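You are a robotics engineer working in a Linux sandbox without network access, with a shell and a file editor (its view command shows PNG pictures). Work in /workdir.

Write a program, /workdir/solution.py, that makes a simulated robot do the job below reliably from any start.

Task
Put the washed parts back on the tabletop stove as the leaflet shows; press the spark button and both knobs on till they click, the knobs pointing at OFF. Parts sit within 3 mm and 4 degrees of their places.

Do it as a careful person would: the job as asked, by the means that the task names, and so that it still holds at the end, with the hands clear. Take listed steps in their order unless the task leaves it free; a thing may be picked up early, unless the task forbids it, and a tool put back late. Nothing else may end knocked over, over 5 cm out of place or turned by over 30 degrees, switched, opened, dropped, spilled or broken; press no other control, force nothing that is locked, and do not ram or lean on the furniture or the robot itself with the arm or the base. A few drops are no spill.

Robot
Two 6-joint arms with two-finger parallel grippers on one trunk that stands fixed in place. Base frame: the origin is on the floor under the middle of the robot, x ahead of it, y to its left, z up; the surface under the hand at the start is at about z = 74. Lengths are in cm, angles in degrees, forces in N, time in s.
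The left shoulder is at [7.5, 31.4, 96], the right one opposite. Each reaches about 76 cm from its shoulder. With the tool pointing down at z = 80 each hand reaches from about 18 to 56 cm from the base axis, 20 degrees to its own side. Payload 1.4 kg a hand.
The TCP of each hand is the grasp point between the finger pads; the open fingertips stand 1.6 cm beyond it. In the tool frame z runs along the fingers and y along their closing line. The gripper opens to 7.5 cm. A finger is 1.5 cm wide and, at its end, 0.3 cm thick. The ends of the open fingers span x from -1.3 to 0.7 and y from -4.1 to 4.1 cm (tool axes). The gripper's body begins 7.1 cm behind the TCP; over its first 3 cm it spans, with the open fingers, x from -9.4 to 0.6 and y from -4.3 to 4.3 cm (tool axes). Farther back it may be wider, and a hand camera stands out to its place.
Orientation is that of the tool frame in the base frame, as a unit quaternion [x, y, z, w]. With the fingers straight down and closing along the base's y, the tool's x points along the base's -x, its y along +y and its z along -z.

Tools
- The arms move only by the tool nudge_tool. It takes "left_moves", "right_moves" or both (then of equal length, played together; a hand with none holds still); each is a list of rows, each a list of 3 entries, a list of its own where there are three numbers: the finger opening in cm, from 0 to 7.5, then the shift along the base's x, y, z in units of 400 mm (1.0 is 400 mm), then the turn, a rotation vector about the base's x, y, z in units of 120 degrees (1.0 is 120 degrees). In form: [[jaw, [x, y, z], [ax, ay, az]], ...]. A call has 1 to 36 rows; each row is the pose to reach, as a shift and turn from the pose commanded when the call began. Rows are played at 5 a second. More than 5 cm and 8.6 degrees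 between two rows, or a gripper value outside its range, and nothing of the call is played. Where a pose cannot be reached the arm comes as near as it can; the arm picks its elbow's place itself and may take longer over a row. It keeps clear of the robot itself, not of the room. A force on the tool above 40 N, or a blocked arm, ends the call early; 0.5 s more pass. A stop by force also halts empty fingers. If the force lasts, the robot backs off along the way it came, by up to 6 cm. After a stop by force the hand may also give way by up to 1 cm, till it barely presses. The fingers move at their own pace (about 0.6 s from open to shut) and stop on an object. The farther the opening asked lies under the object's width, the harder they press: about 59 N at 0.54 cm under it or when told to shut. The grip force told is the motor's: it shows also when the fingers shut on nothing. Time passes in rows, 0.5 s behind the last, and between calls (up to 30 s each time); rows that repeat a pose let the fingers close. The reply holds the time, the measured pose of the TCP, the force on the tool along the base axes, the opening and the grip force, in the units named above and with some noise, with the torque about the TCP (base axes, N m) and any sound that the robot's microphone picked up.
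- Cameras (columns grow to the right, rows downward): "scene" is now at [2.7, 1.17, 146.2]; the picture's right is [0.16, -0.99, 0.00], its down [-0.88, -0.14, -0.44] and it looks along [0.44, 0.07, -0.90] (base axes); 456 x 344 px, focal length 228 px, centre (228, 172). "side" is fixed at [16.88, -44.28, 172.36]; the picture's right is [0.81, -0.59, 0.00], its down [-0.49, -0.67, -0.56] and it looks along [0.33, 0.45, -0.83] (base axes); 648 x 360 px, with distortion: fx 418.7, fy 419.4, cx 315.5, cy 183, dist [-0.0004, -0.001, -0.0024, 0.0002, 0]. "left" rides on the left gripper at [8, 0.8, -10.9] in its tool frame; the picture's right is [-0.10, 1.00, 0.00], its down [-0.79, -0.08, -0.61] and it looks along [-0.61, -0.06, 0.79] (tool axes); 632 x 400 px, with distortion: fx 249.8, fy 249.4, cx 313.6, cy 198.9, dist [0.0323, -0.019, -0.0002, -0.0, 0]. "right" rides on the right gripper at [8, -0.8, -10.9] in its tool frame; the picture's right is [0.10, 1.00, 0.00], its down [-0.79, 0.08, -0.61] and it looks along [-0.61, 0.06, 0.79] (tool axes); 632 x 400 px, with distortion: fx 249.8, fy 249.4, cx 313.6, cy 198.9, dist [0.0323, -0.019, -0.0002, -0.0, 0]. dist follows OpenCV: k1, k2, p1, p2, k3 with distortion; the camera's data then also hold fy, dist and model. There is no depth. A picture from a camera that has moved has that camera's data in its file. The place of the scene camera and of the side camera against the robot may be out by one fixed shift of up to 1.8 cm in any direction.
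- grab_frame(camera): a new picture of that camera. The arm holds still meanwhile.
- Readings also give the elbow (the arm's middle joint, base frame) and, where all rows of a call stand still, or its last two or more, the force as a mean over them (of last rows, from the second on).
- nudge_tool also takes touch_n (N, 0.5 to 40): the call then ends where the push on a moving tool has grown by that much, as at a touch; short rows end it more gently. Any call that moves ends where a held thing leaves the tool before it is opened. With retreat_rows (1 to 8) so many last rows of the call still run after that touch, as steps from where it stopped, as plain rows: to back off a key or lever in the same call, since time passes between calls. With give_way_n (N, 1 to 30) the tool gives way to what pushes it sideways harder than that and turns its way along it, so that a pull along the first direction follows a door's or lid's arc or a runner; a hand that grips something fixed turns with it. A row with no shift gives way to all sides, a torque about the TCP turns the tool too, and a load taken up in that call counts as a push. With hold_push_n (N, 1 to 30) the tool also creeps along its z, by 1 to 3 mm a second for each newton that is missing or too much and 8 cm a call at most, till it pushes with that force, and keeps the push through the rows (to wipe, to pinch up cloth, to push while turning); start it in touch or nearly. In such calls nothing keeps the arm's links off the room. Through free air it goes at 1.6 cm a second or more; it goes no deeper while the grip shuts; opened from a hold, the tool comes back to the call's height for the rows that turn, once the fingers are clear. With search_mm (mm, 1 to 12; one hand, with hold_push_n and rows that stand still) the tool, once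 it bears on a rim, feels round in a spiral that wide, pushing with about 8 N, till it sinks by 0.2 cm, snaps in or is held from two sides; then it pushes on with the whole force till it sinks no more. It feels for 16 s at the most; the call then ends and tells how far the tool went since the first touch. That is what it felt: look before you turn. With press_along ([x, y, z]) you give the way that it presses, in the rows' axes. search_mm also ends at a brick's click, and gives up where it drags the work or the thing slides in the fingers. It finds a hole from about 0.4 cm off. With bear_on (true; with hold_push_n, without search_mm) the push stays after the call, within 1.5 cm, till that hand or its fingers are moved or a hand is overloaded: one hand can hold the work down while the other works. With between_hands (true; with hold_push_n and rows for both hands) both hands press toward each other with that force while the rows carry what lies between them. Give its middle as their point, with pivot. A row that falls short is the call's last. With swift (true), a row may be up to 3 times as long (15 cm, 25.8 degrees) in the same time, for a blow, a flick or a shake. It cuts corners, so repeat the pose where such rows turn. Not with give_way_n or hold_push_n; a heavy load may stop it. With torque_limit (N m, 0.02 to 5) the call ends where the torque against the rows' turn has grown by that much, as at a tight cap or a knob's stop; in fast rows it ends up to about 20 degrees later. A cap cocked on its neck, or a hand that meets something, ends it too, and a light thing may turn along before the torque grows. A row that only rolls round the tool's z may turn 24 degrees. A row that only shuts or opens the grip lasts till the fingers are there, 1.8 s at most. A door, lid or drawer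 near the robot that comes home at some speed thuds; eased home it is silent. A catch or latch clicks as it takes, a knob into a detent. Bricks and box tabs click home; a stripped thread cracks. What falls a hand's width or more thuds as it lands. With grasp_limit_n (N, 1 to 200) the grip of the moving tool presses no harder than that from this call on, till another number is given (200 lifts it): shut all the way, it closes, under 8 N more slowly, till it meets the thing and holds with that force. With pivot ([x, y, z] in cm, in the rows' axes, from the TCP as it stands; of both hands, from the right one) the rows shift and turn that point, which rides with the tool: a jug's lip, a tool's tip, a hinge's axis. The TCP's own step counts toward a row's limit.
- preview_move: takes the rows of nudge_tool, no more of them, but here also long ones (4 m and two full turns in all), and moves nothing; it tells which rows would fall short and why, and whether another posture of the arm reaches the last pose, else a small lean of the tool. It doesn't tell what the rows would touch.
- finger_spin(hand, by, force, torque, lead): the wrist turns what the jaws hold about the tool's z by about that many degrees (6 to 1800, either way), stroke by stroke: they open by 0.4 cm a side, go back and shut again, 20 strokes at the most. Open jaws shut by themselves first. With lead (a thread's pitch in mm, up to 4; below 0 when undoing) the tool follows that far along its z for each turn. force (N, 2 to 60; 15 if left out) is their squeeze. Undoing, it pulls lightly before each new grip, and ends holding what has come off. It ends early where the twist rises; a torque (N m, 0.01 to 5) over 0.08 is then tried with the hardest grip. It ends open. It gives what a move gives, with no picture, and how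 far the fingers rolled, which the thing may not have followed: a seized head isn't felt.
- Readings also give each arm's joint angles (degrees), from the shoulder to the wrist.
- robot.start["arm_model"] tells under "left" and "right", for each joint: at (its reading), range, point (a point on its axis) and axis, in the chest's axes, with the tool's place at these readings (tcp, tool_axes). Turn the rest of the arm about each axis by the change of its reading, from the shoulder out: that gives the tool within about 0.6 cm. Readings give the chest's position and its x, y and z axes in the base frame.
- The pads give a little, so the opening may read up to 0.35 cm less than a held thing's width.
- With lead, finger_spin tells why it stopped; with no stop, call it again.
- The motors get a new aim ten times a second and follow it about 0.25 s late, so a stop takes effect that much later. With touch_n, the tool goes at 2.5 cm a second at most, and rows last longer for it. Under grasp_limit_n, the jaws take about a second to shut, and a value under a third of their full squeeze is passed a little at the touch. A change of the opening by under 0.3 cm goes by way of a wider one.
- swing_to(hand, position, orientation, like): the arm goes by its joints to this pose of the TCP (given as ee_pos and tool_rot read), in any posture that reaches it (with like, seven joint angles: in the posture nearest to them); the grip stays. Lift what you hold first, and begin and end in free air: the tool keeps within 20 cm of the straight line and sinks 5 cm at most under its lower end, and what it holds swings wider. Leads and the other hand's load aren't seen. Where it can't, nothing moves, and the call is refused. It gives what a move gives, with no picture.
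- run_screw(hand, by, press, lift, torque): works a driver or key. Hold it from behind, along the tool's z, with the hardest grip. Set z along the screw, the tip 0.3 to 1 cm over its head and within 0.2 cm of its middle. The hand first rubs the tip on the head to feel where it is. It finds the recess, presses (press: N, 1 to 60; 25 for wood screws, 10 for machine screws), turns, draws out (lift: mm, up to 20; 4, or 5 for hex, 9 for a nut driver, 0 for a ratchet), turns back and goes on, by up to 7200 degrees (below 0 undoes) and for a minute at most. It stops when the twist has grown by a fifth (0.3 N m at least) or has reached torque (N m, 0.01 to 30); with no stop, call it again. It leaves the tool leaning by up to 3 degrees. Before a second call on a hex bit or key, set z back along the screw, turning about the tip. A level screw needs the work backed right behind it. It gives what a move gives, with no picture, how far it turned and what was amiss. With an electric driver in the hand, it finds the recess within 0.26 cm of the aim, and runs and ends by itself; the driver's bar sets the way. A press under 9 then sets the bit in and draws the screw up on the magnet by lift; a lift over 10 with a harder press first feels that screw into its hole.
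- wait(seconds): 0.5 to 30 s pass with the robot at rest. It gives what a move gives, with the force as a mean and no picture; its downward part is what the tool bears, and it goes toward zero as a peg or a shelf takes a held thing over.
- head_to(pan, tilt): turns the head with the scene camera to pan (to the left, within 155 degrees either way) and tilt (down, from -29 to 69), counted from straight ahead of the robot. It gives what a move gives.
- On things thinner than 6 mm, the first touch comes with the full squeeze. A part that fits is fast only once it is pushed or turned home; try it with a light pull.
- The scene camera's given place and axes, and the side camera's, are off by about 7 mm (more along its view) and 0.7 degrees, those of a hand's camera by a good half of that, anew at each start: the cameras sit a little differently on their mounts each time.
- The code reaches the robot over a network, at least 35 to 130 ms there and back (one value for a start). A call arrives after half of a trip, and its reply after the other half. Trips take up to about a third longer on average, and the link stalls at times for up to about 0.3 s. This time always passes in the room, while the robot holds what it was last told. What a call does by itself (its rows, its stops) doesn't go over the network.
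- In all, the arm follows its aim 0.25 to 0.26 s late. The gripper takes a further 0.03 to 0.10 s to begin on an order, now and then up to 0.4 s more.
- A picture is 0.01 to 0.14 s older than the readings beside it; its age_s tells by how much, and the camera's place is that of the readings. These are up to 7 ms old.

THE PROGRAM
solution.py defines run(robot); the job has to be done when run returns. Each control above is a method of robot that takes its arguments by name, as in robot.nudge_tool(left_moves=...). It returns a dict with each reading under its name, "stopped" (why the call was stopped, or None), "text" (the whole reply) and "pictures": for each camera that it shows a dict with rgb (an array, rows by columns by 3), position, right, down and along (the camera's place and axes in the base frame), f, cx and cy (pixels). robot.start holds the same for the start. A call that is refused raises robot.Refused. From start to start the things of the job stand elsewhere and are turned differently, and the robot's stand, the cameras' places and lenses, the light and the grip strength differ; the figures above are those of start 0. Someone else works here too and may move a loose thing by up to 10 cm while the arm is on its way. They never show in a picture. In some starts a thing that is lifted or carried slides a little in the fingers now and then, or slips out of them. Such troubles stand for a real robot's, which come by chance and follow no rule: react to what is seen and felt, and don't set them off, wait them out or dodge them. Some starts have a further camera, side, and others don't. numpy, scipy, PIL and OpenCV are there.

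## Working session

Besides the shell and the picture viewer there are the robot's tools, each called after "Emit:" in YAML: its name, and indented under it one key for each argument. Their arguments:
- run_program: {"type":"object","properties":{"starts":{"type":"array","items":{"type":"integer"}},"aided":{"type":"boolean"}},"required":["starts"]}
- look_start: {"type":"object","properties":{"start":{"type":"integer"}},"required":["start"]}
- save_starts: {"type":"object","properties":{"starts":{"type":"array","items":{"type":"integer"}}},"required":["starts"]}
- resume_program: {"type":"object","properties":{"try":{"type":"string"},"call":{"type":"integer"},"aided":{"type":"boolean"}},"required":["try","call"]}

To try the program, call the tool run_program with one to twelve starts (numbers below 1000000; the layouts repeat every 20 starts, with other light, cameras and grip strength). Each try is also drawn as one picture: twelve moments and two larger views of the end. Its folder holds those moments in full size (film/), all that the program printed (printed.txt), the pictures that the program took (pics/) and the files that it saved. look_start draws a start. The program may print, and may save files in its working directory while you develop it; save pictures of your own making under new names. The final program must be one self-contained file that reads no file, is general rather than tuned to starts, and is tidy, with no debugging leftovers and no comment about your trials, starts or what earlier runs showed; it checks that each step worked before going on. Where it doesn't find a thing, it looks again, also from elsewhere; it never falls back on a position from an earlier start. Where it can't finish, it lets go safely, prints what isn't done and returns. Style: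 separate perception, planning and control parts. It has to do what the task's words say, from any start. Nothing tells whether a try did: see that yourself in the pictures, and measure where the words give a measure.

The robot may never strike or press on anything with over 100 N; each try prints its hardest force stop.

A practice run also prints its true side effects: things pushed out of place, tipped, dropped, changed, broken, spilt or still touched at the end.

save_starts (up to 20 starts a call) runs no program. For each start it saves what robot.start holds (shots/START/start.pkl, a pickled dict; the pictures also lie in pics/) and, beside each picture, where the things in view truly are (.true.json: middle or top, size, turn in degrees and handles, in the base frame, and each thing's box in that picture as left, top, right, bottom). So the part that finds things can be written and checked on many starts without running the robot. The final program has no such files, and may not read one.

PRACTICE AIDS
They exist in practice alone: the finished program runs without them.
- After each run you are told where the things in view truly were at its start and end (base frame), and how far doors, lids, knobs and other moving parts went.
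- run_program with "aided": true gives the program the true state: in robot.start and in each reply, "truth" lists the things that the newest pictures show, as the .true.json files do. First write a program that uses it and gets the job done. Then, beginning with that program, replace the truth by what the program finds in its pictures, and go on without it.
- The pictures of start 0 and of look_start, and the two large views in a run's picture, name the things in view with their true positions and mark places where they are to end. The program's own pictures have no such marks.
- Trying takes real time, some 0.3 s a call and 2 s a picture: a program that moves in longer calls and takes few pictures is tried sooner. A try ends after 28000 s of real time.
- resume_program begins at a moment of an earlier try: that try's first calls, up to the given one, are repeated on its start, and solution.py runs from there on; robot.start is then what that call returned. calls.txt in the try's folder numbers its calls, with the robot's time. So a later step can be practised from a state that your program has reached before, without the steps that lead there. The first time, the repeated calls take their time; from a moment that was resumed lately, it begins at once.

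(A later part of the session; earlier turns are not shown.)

```bash
cd /workdir && cat src/f1_scene.py src/i_job.py
```

```text
# ======================================================================================
# Perception: where the things and the hands are
# ======================================================================================

class Mishap(Exception):
    """A step did not go as planned."""


class Slip(Mishap):
    """The held part has left the fingers."""


class Doubt(Mishap):
    """A part may not be what it was taken for."""

    def __init__(self, part, message):
        super().__init__(message)
        self.part = part


class NotFound(Mishap):
    """A part has been looked for all over, in vain."""


class StoveLost(Mishap):
    """A picture does not show the stove where it should."""


@dataclass(eq=False)
class Part:
    kind: Kind
    pose: np.ndarray
    covariance: np.ndarray
    merit: float = 1.0     # of the sighting that told what it is
    checked: bool = False  # by a second look
    place: Place = None    # once it is seen to sit there


class Scene:
    """The things on the table, as far as they have been seen."""

    def __init__(self):
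        self.stove, self.leaflets, self.boards, self.parts = None, [], [], []
        self.approached = None    # the place to which a part is on its way
        self.fallen = set()       # the kinds of the parts that may have turned over,
        self.propped = set()      # and of those that may lie on other things

    def landmarks(self, but=None):
        return [(STOVE, self.stove)] + [(p.kind.shape, p.pose) for p in self.parts if p.place and p is not but]

    def things(self, *but):
        return [(STOVE, self.stove)] + [(p.kind.shape, p.pose) for p in self.parts if p not in but]

    def fixtures(self):
        return [(STOVE, self.stove)] + [(LEAFLET, T) for T in self.leaflets] + [(BOARD, T) for T in self.boards]

    def obstacles(self, *but):
        return self.fixtures() + self.things(*but)[1:]

    def goal(self, place):
        return self.stove @ place.local

    def entry(self, place):
        """Where a part must go in: a support follows its pan, which has some play."""
        goal = self.goal(place)
        for part in self.parts if place.kind is SUPPORT else ():
            if part.place and part.kind is PAN and gap_between(part.pose, goal) < 1:
                return shifted(goal, level(part.pose - goal))
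        return goal

    def open_places(self):
        return [place for place in PLACES if not any(p.place is place for p in self.parts)]

    def covered(self, place):
        """Whether a later part sits over this place."""
        return any(gap_between(later.local, place.local) < 1 and later not in self.open_places()
                   for later in PLACES[PLACES.index(place) + 1:])

    def move_stove(self, motion):
        self.stove = motion @ self.stove
        for part in self.parts:
            if part.place:
                part.pose = motion @ part.pose

    def loose(self, kind):
        return [p for p in self.parts if p.kind.proper is kind and not p.place]

    def missing(self):
        return [kind for kind in KINDS
                if sum(p.kind.proper is kind for p in self.parts) < sum(place.kind is kind for place in PLACES)]

    def admit(self, new):
        """Take in a sighted part, unless better sightings leave no room for it."""
        def lies_over(upper, lower):
            return upper.kind in self.propped and carry(inverse(upper.pose), lower.pose[:3, 3])[2] < -0.7

        def clash(part):
            small, large = sorted([part.kind.radius, new.kind.radius])
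            stacked = part.kind is not kind and (wanted and part.place or lies_over(part, new) or lies_over(new, part))
            in_hoop = small < large == SUPPORT.radius
            return gap_between(part.pose, new.pose) < large < 2.7 * small and not (stacked or in_hoop)

        def rank(part):    # a long outline is seldom an illusion, whereas a pan's hole looks much like a disc
            return part.merit + 0.6 * (part.kind in (PAN, SUPPORT))

        kind = new.kind.proper
        wanted = kind in self.missing()
        rivals = [p for p in self.parts if clash(p)]
        if not wanted and not any(p.kind.proper is kind for p in rivals):
            rivals.append(min(self.parts, key=lambda p: (p.kind.proper is not kind, bool(p.place), p.merit)))
        if all(rank(p) < rank(new) and not p.place for p in rivals):
            self.parts = [p for p in self.parts if p not in rivals] + [new]

    def resting(self, kind, point):
        """The poses in which a part may stand on what lies under this point, and the covariance of each."""
        def outside(T, half):
            local = carry(inverse(T), point)[:2]
            axis = (np.abs(local) - half).argmax()
            return abs(local[axis]) - half[axis], tuple(np.sign(local[axis]) * T[:3, axis])

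        def flat(height):
            return upright(*point[:2], height)

        off_board, outward = min([outside(T, BOARD_HALF) for T in self.boards], default=(0.0, UP))
        if outside(self.stove, STOVE_HALF)[0] < 0:
            return [flat(STOVE_TOP)], kind.doubt(8.0, (0.4, 0.4, 0.6))
        if not -0.7 < off_board < kind.radius + 0.7:
            return [flat(BOARD_TOP if off_board < 0 else TABLE)], kind.doubt(0.7, (0.4, 0.4, 0.2))
        midway, slope = flat((TABLE + BOARD_TOP) / 2), (BOARD_TOP - TABLE) / (kind.radius + max(off_board, 0.3))
        leaning = midway @ pose(from_rotvec(slope * np.cross(UP, outward)), 0.15 * UP)
        return [midway, leaning], kind.doubt(min(20 / kind.radius, 9.0), (0.4, 0.4, 0.3))

    def track(self, part, view, doubt, upset, fresh):
        """Update a part from a picture; False if it isn't there.

        `doubt` is added to the part's covariance, or the greater `upset` if that fits the picture far better.
        A part that was seen just before (`fresh`) is less readily taken to be upset or gone.
        """
        bodies, others = [(part.kind.shape, pose())], self.things(part)
        lead, least = (0.3, 0.45) if fresh else (0.12, 0.53)
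        fit = search_pose(view, bodies, part.pose, part.covariance + doubt, others)
        if fit.support + lead < 0.97:
            wide = search_pose(view, bodies, part.pose, part.covariance + upset, others)
            fit = wide if wide.support > fit.support + lead else fit
        if fit.support < least or fit.seen < 20:
            return False
        spin = 0 if part.kind.period else yaw_of(inverse(part.pose) @ fit.pose)
        part.pose, part.covariance = fit.pose @ upright(0, 0, 0, -spin), fit.covariance
        return True


class Hand:
    """What is known of one hand: where it is, how its camera sits and what it holds."""

    SLIDE = (4, 11, 4), (0.7, 0.25, 0.7)    # turn and shift of a part that slides, in the tool's axes

    def __init__(self, name, reply, picture):
        self.name, self.error = name, ArmError(name)
        self.note(reply)
        self.lens = View(picture)
        self.stated_mount = inverse(self.error.reading) @ self.lens.stated
        self.mount, self.mount_doubt = self.stated_mount, np.diag(spread(0.4, 0.4) ** 2)
        self.aim, self.jaw = self.error.reading, FULL_OPENING    # where the last order would bring it on average
        self.part, self.hold = None, None    # the part in its fingers, and its pose in the tool's frame
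        self.sees_stove = False              # in its newest picture
        self.balked = []                     # poses at which it has lately failed

    @property
    def tool(self):
        return self.error.true_pose()

    def note(self, reply):
        rotation = Rotation.from_quat(reply[f'{self.name}_tool_rot']).as_matrix()
        self.error.follow(pose(rotation, reply[f'{self.name}_ee_pos']))
        self.width = reply[f'{self.name}_grip_width']

    def calibrate(self, picture):
        """Find how the camera sits from where it shows the empty fingers."""
        view = View(picture)
        view.camera = self.mount
        fit = search_pose(view, [(finger_outline(self.name, self.width), pose())], pose(), self.mount_doubt)
        if fit.support > 0.6:
            self.mount = inverse(fit.pose) @ self.mount
            self.mount_doubt = fit.covariance + np.diag(spread(0.05, 0.02) ** 2)
        return fit.support > 0.6

    def view(self, picture):
        view = View(picture)
        self.error.follow(view.stated @ inverse(self.stated_mount))
        view.camera = self.tool @ self.mount
        view.screens = [(gripper_shape(self.name, self.width), inverse(self.mount))]
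        return view

    def window(self, points):
        """Which points (camera frame) are well inside the picture and clear of the open gripper."""
        rays = grid(np.arange(-80, 81), np.arange(-80, 81), [50.0])
        free = self.lens.inside(self.lens.pixels(rays))
        free &= ~gripper_shape(self.name, FULL_OPENING).blocks(carry(self.mount, rays), self.mount[:3, 3])
        free = cv2.erode(free.reshape(161, 161).astype(np.uint8), np.ones((7, 7)))
        cells = np.clip(50 * points[..., :2] / np.maximum(points[..., 2:], 1e-3) + 80.5, 0, 160).astype(int)
        return free[cells[..., 0], cells[..., 1]]

    def locate(self, view, scene):
        """Correct the hand's pose by what the picture shows of the stove; False if it doesn't show it."""
        tool, held = self.tool, [(self.part.kind.shape, self.tool @ self.hold)] if self.part else []
        frame = pose(position=tool[:3, 3])
        bodies = [(shape, inverse(frame) @ T) for shape, T in scene.landmarks(self.part)]
        fit = search_pose(view, bodies, frame, self.error.uncertainty(), held)
        plain = fit.seen > 1200
        if plain and fit.support < 0.6:
            self.error.allow_for_flex()
            fit = search_pose(view, bodies, frame, self.error.uncertainty(), held)
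        if fit.support < (0.57 if plain else 0.73) or fit.seen < 100:
            return False
        self.error.learn(frame @ inverse(fit.pose) @ tool, fit.information)
        view.camera = self.tool @ self.mount
        return True

    def looseness(self, hold, turn_deg, shift_cm):
        """The covariance of a held part's pose if it turns and slides this much between the pads."""
        axes = self.tool[:3, :3]
        effect = np.kron(np.eye(2), axes)
        effect[3:, :3] = np.cross(axes.T, axes @ hold[:3, 3]).T
        return effect @ np.diag(spread(turn_deg, shift_cm) ** 2) @ effect.T

    def measure_hold(self, view, scene, turn_deg, shift_cm, fresh):
        """Update the held part's pose from a picture; False if it isn't seen in the fingers."""
        part, carried = self.part, self.tool @ self.hold
        axes = np.kron(np.eye(2), carried[:3, :3] @ part.pose[:3, :3].T)
        part.pose, part.covariance = carried, axes @ part.covariance @ axes.T
        doubt, upset = self.looseness(self.hold, turn_deg, shift_cm), self.looseness(self.hold, *self.SLIDE)
        found = scene.track(part, view, doubt, upset, fresh) or self.find_swung(view, scene)
        self.hold = inverse(self.tool) @ part.pose
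        return found

    def find_swung(self, view, scene):
        """Look for the held part where it hangs if it has swung far round between the pads."""
        part, pads = self.part, pose(position=(0, 0, 0.8))
        holds = [pads @ pose(turn(1, swing)) @ inverse(pads) @ self.hold for swing in (-55, -28, 28, 55)]
        fits = [search_pose(view, [(part.kind.shape, pose())], self.tool @ hold, self.looseness(hold, *self.SLIDE),
                            scene.things(part)) for hold in holds]
        for fit in sorted(fits, key=lambda fit: -fit.support):
            if fit.support > 0.7 and fit.seen > 60:
                part.pose, part.covariance = fit.pose, fit.covariance
                return True
        return False


# ======================================================================================
# The job: looking round, handling one part, and the whole sequence
# ======================================================================================

class Lookout:
    """Finds the things, and finds them again when they have moved."""

    HEAD_TURNS = ((7, 60), (-8, 56), (22, 56), (7, 68), (7, 48))
    SURE = 1.3    # the merit of a sighting that needs no second look

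    def __init__(self, driver):
        self.driver, self.scene = driver, driver.scene
        self.coverage, self.head_turn, self.stove_from_head = None, None, None

    def find_fixtures(self):
        scene = self.scene
        for head_turn in self.HEAD_TURNS:
            view = self.driver.overlook(*head_turn)
            stove = find_stove(view)
            if stove is None:
                continue
            boards, leaflets = find_boards(view, stove), find_leaflets(view, stove)
            if scene.stove is None or len(boards + leaflets) > len(scene.boards + scene.leaflets):
                scene.stove, scene.boards, scene.leaflets = stove, boards, leaflets
                self.head_turn, self.stove_from_head = head_turn, stove
            if len(scene.boards + scene.leaflets) == 3:
                break
        if scene.stove is None:
            raise Mishap('the stove was not found')
        self.coverage = Coverage(scene.stove)

    def check_stove(self):
        """Follow the stove if the head sees that it has moved."""
        stove = find_stove(self.driver.overlook(*self.head_turn))
        if stove is not None and stride(stove, self.stove_from_head) > 1.0:
            self.scene.move_stove(stove @ inverse(self.stove_from_head))
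            self.stove_from_head = stove

    def get_bearings(self, hand):
        """Learn how the hand and its camera sit, from looks at the stove from several sides."""
        side, cameras = 1 if hand.name == 'left' else -1, []
        for target, distance in (((-2, 4 * side, 0), 30), ((-6, 0, 0), 20), ((-4, 9 * side, 0), 20)):
            _, tool = viewpoint(self.scene, hand, carry(self.scene.stove, target), distance, cameras)
            cameras.append(self.look_from(hand, tool, KINDS, calibrate=True).camera)

    def look_from(self, hand, tool, kinds, calibrate=False):
        hand.jaw = FULL_OPENING
        self.driver.travel(hand, tool)
        view = self.driver.look(hand, calibrate)
        self.take_in(hand, view, kinds)
        return view

    def take_in(self, hand, view, kinds):
        """Search a picture for parts of these kinds."""
        quality = sight_quality(hand, Relief(self.scene.fixtures()), view.camera[None], self.coverage.tiles)[0]
        if quality.max() > 0.15:
            find_parts(view, self.scene, kinds, self.coverage.tiles[quality > 0.15])
        self.coverage.note(view.camera, quality)

    def look_close(self, point, kinds):
        """Look at a point with the hand that sees it best, from a side that is new."""
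        options = [(*viewpoint(self.scene, hand, point, 20, self.coverage.cameras[-3:]), hand)
                   for hand in self.driver.hands]
        cost, tool, hand = min(options, key=lambda option: option[0] + (option[2] is not self.driver.active))
< truncated lines 315-371 >
... 0.2))
        if not self.scene.track(part, view, doubt, kind.doubt(3, (0.8, 0.8, 0.1)), fresh):
            self.lookout.lose(part, part.pose[:3, 3], 11)
            self.lookout.take_in(hand, view, KINDS)
            raise Mishap(f'the {kind.name} is not where it was')
        if kind.upturned:    # it is taken with the camera straight above, which tells its height poorly
            part.pose[2, 3] = max(part.pose[2, 3], self.scene.resting(kind, part.pose[:3, 3])[0][0][2, 3])
        return view

    def pick(self, move):
        driver, hand, part, kind = self.driver, move.hand, move.part, move.part.kind
        hand.jaw = kind.opening
        driver.travel(hand, raised(move.pick, HOVER))
        view = self.sight(hand, part, fresh=False)
        if kind is KNOB and not has_spot(view, kind, part.pose, []):
            raise Doubt(part, 'the knob points another way')
        if not has_side_up(view, part, self.scene.things(part)):
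            self.scene.fallen.add(kind.proper)
            raise Doubt(part, f'the {kind.proper.name} may lie the other way up')
        self.lookout.check_neighbours(hand, view, part)
        move = adjust_move(self.scene, move)
        if not np.isfinite(move.cost):
            raise Mishap(f'the {kind.name} cannot be taken as planned')
        driver.travel(hand, raised(move.pick, kind.height - kind.tips[0] + 0.8))
        self.sight(hand, part, fresh=True)
        driver.glide(hand, move.pick, 0.5, touch_n=10)
        self.sight(hand, part, fresh=True)
        if stride(hand.tool, move.pick) > 0.8:
            raise Mishap(f'the fingers did not get round the {kind.name}')
        if stride(hand.tool, move.pick) > 0.2:
            driver.settle(hand, move.pick)
        part.pose = part.pose @ move.turn
        hold = inverse(hand.tool) @ part.pose
        driver.set_jaws(hand, 0.0)
        if not max(kind.width - 0.8, 0.85 * kind.width - 0.2) < hand.width < kind.width + 0.4:
            driver.set_jaws(hand, kind.opening)
            raise Doubt(part, f'the fingers did not shut on the {kind.name}')
        hand.part, hand.hold = part, hold
        driver.rise(hand, 2.5)
        self.check_hold(hand, 2.0, (0.08, 0.25, 0.08), fresh=False)

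    def check_hold(self, hand, turn_deg=0.3, shift_cm=0.03, fresh=True):
        if not hand.measure_hold(self.driver.look(hand), self.scene, turn_deg, shift_cm, fresh):
            raise Mishap(f'the {hand.part.kind.name} is not seen in the fingers')

    def bring(self, hand, goal, height):
        """Carry the held part over a goal; gives the goal's frame, turned to suit the grip."""
        for _ in range(3):
            frame = drop_frame(self.scene, hand, goal)
            if frame is None:
                break
            self.driver.travel(hand, raised(frame, height) @ inverse(hand.hold))
            self.check_hold(hand, 0.7, 0.05, fresh=False)
            if stride(hand.part.pose, raised(frame, height)) < 1.2:
                return frame
        raise Mishap(f'the {hand.part.kind.name} cannot be put down as it is held')

    def line_up(self, hand, frame):
        """Bring the held part to a nearby pose, by sight."""
        for _ in range(3):
            self.driver.glide(hand, raised(frame, 0.2) @ inverse(hand.hold), 1.0)
            self.check_hold(hand)
            if stride(hand.part.pose, raised(frame, 0.2)) < 0.45:
                break
        self.driver.settle(hand, frame @ inverse(hand.hold))

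    def height_over(self, hand, frame):
        """How far the held part is seen to stand above a pose; infinite if it is off to the side."""
        self.check_hold(hand, 0.5, 0.04)
        aside, above, _ = misfit(hand.part, frame)
        return above if aside < 0.8 else np.inf

    def seat(self, hand, frame, place, feel):
        """One try at getting the held part home, by feel if so asked; tells whether it went there."""
        driver = self.driver
        self.line_up(hand, raised(frame, place.depth + 0.4))
        driver.sounds.clear()
        driver.glide(hand, raised(frame, -0.1) @ inverse(hand.hold), 0.3, touch_n=8)
        above = self.height_over(hand, frame)
        for _ in range(3):
            if not place.stop < above < np.inf:
                break
            if feel:
                driver.press(hand, 8, search_mm=6)
            else:
                driver.press(hand, 4, np.clip(4 * level(frame - hand.part.pose), -0.6, 0.6))
            before, above = above, self.height_over(hand, frame)
            if above > before - 0.1 and (feel or gap_between(hand.part.pose, frame) < 0.1):
                break
        if above > place.stop:
            driver.rise(hand, 1.2)
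            self.check_hold(hand, 1.0, 0.05)
            return False
        if place.clicks:
            for force in (8, 14, 22):
                if not driver.clicked():
                    driver.press(hand, force)
            driver.glide(hand, frame @ inverse(hand.hold))
        return driver.clicked() or not place.clicks

    def centre(self, hand, frame):
        """Bring a seated part to the middle of the play that it has, just clear of the bottom."""
        for _ in range(3):
            if gap_between(hand.part.pose, frame) < 0.1:
                break
            self.driver.settle(hand, raised(frame, 0.15) @ inverse(hand.hold), tolerance=0.08)
            self.check_hold(hand, 0.5, 0.04)

    def release(self, hand, frame):
        """Let go of the part and draw back; tells whether it is then seen there."""
        part, hand.part = hand.part, None
        part.pose, part.covariance = frame, part.kind.doubt(1.3, 0.12)
        self.driver.set_jaws(hand, part.kind.opening)
        self.driver.rise(hand, HOVER)
        return self.gauge(part, self.driver.look(hand))

    def gauge(self, part, view):
        """Measure a part that has been put down; tells whether the picture shows it."""
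        return self.scene.track(part, view, part.kind.doubt(0.7, 0.1), part.kind.doubt(6, 0.6), fresh=False)

    def set_down(self, hand, goal):
        frame = self.bring(hand, goal, 2.0)
        self.driver.glide(hand, raised(frame, -0.1) @ inverse(hand.hold), 0.4, touch_n=8)
        self.release(hand, frame)

    def topple(self, hand, goal):
        """Stand the held disc on its edge and let it fall over; the stove hides the last of the way."""
        frame = self.bring(hand, goal, STOVE_TOP - TABLE + 2)
        self.driver.glide(hand, raised(frame, 1.0) @ inverse(hand.hold), 1.0)
        self.driver.glide(hand, frame @ inverse(hand.hold), 0.3, touch_n=8)
        self.forget(hand, frame[:3, 3])
        self.driver.rise(hand, STOVE_TOP - TABLE + 2)
        self.lookout.look_close(frame[:3, 3], self.scene.missing())

    def rake(self, move):
        """Draw a part in with the held pan support, put the support away and find the part again."""
        driver, hand, part = self.driver, move.hand, move.catch
        if part in self.scene.parts:
            first = self.bring(hand, move.goal, HOVER)
            self.line_up(hand, raised(first, 2.5))
            self.line_up(hand, first)
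            self.lookout.lose(part, part.pose[:3, 3] + np.outer([0, 0.5, 1, 1], move.stroke), 4)
            driver.glide(hand, shifted(first, move.stroke) @ inverse(hand.hold), 0.4, touch_n=12)
            driver.rise(hand, HOVER)
        self.set_down(hand, spare_goal(self.scene, hand, SHOULDER[hand.name]))
        self.lookout.look_close(part.pose[:3, 3] + move.stroke, KINDS)

    def let_go(self, hand):
        """Lower a part that cannot be put down squarely till it touches, and leave it there."""
        tool = landing(self.scene, hand)
        self.driver.travel(hand, raised(tool, 3))
        self.driver.glide(hand, tool, 0.4, touch_n=8)
        self.forget(hand, (hand.tool @ hand.hold)[:3, 3])
        self.driver.rise(hand, HOVER)

    def forget(self, hand, points):
        """Open the fingers; the part that they held now lies near one of the points."""
        part, hand.part = hand.part, None
        self.lookout.lose(part, points, 8)
        self.scene.fallen.add(part.kind.proper)
        self.scene.propped |= {part.kind} & {PAN, SUPPORT}
        self.driver.set_jaws(hand, part.kind.opening)

    def install(self, hand, place):
        part, goal = hand.part, self.scene.goal(place)
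        self.scene.approached = place
        frame = self.bring(hand, self.scene.entry(place), HOVER)
        if not hand.sees_stove:
            raise StoveLost('the stove is not where it was')
        onward = unit(level(part.pose - hand.tool @ hand.mount))    # told least well by a picture
        if not any(self.seat(hand, shifted(frame, offset * onward), place, feel)
                   for offset, feel in ((0, False), (0, False), (0.3, False), (-0.3, False), (0, True))):
            raise Mishap(f'the {place.name} does not go home')
        frame = shifted(frame, (goal - frame)[:3, 3])
        if part.kind in (PAN, SUPPORT):
            self.centre(hand, frame)
        seen = self.release(hand, frame)
        self.verify(part, place, seen)

    def verify(self, part, place, seen):
        """Count the part as fitted if it sits in the place; a doubt is settled from other sides."""
        part.place, self.scene.approached = None, place
        for further_looks in (2, 1, 0):
            aside, above, angle = misfit(part, self.scene.goal(place))
            if seen and aside < 0.22 and abs(above) < 0.25 and angle < 3.0:
                part.place, self.scene.approached = place, None
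                return
            if further_looks:
                seen = self.gauge(part, self.lookout.look_close(part.pose[:3, 3], ()))
        if not seen:
            self.lookout.lose(part, part.pose[:3, 3], 6)
        raise Mishap(f'the {place.name} does not sit right')


class Job:
    ATTEMPTS = 14    # carries and failed tries for one place

    def __init__(self, robot):
        self.scene = Scene()
        self.driver = Driver(robot, self.scene)
        self.lookout = Lookout(self.driver)
        self.fitter = Fitter(self.driver, self.lookout)

    def survey(self):
        for hand in self.driver.hands:
            hand.calibrate(self.driver.picture(hand.name))
            self.driver.glide(hand, PARKED[hand.name], 2.4)
        self.lookout.find_fixtures()
        for hand in reversed(self.driver.hands):
            self.persist(self.lookout.get_bearings, hand)
            self.persist(self.lookout.seek, 5.0, [hand])

    def persist(self, step, *arguments):
        """Take a step, and take it again after a mishap; tells whether it worked."""
        for _ in range(3):
            try:
                step(*arguments)
                return True
            except Mishap as mishap:
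                self.recover(mishap)
        return False

    def recover(self, mishap):
        """Take note of a lost part, and bring the hand up into free air."""
        print(f'{mishap}; trying again')
        driver, hand = self.driver, self.driver.active
        hand.balked.append(hand.tool)
        try:
            if isinstance(mishap, Doubt):
                mishap.part.merit, mishap.part.checked = 0.0, False
            if isinstance(mishap, Slip):
                self.fitter.forget(hand, np.array(driver.trail[-10:]) + hand.tool[:3, :3] @ hand.hold[:3, 3])
            driver.rise(hand, np.clip(STOVE_TOP + 9 - hand.tool[2, 3], 0.5, 4))
            if isinstance(mishap, StoveLost):
                driver.park(hand)
                self.lookout.check_stove()
        except Slip as slip:
            self.recover(slip)
        except Mishap as further:
            print(further)

    def fill(self, place):
        """Bring a part to the place, by way of other spots if need be; tells whether the job can go on."""
        scene, fitter, move = self.scene, self.fitter, None
        failures, installs = 0, 0    # since the part was taken up, and since the stove was looked over
        for hand in self.driver.hands:
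            hand.balked.clear()
        for _ in range(self.ATTEMPTS):
            if scene.open_places()[:1] != [place]:
                break
            try:
                if not self.driver.active.part:
                    move, failures = plan_move(scene, self.driver.hands, self.lookout.part_for(place), place), 0
                    if not np.isfinite(move.cost):
                        move = plan_rake(scene, self.driver.hands, move.part)
                    fitter.pick(move)
                if failures >= 4:
                    fitter.let_go(move.hand)
                elif failures >= 2 or installs >= 2:
                    fitter.set_down(move.hand, spare_goal(scene, move.hand, move.hand.tool[:3, 3]))
                    installs = 0
                    self.inspect()
                elif move.catch:
                    fitter.rake(move)
                elif lean_of(move.goal) > 90:
                    fitter.topple(move.hand, move.goal)
                elif not move.place:
                    fitter.set_down(move.hand, move.goal)
                else:
                    installs += 1
                    fitter.install(move.hand, place)
            except NotFound as mishap:
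                print(mishap)
                break
            except Mishap as mishap:
                failures += 1
                self.recover(mishap)
        return scene.open_places()[:1] != [place]

    def inspect(self):
        """Look the stove over; the place of a part that has been disturbed is open again."""
        scene = self.scene
        for side in (1, -1):
            view = self.lookout.look_close(carry(scene.stove, (-2, side * 5, 0)), ())
            for part in [p for p in scene.parts if p.place and not scene.covered(p.place)]:
                if part.place.local[1, 3] * side >= 0:
                    self.fitter.verify(part, part.place, self.fitter.gauge(part, view))

    def assemble(self):
        """Fill the places in the leaflet's order, till none is open even after a last look."""
        for _ in range(2 * len(PLACES)):
            if not self.scene.open_places() or not self.fill(self.scene.open_places()[0]):
                break
            if not self.scene.open_places():
                self.persist(self.inspect)

    def withdraw(self):
        """Set down whatever is still held, and move the hand clear."""
        hand = self.driver.active
        if hand.part and not self.persist(lambda: hand.part and self.fitter.let_go(hand)):
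            self.driver.glide(hand, raised(hand.tool, TABLE - hand.tool[2, 3]), 0.4, touch_n=8)
            self.fitter.forget(hand, hand.tool[:3, 3])
        self.persist(self.driver.park, hand)


def run(robot):
    job = Job(robot)
    try:
        job.survey()
    except Mishap as mishap:
        print(mishap)
    else:
        job.assemble()
        job.withdraw()
    undone = [place.name for place in job.scene.open_places()]
    print(f'Not done: {", ".join(undone)}.' if undone else 'All parts are in their places.')
```

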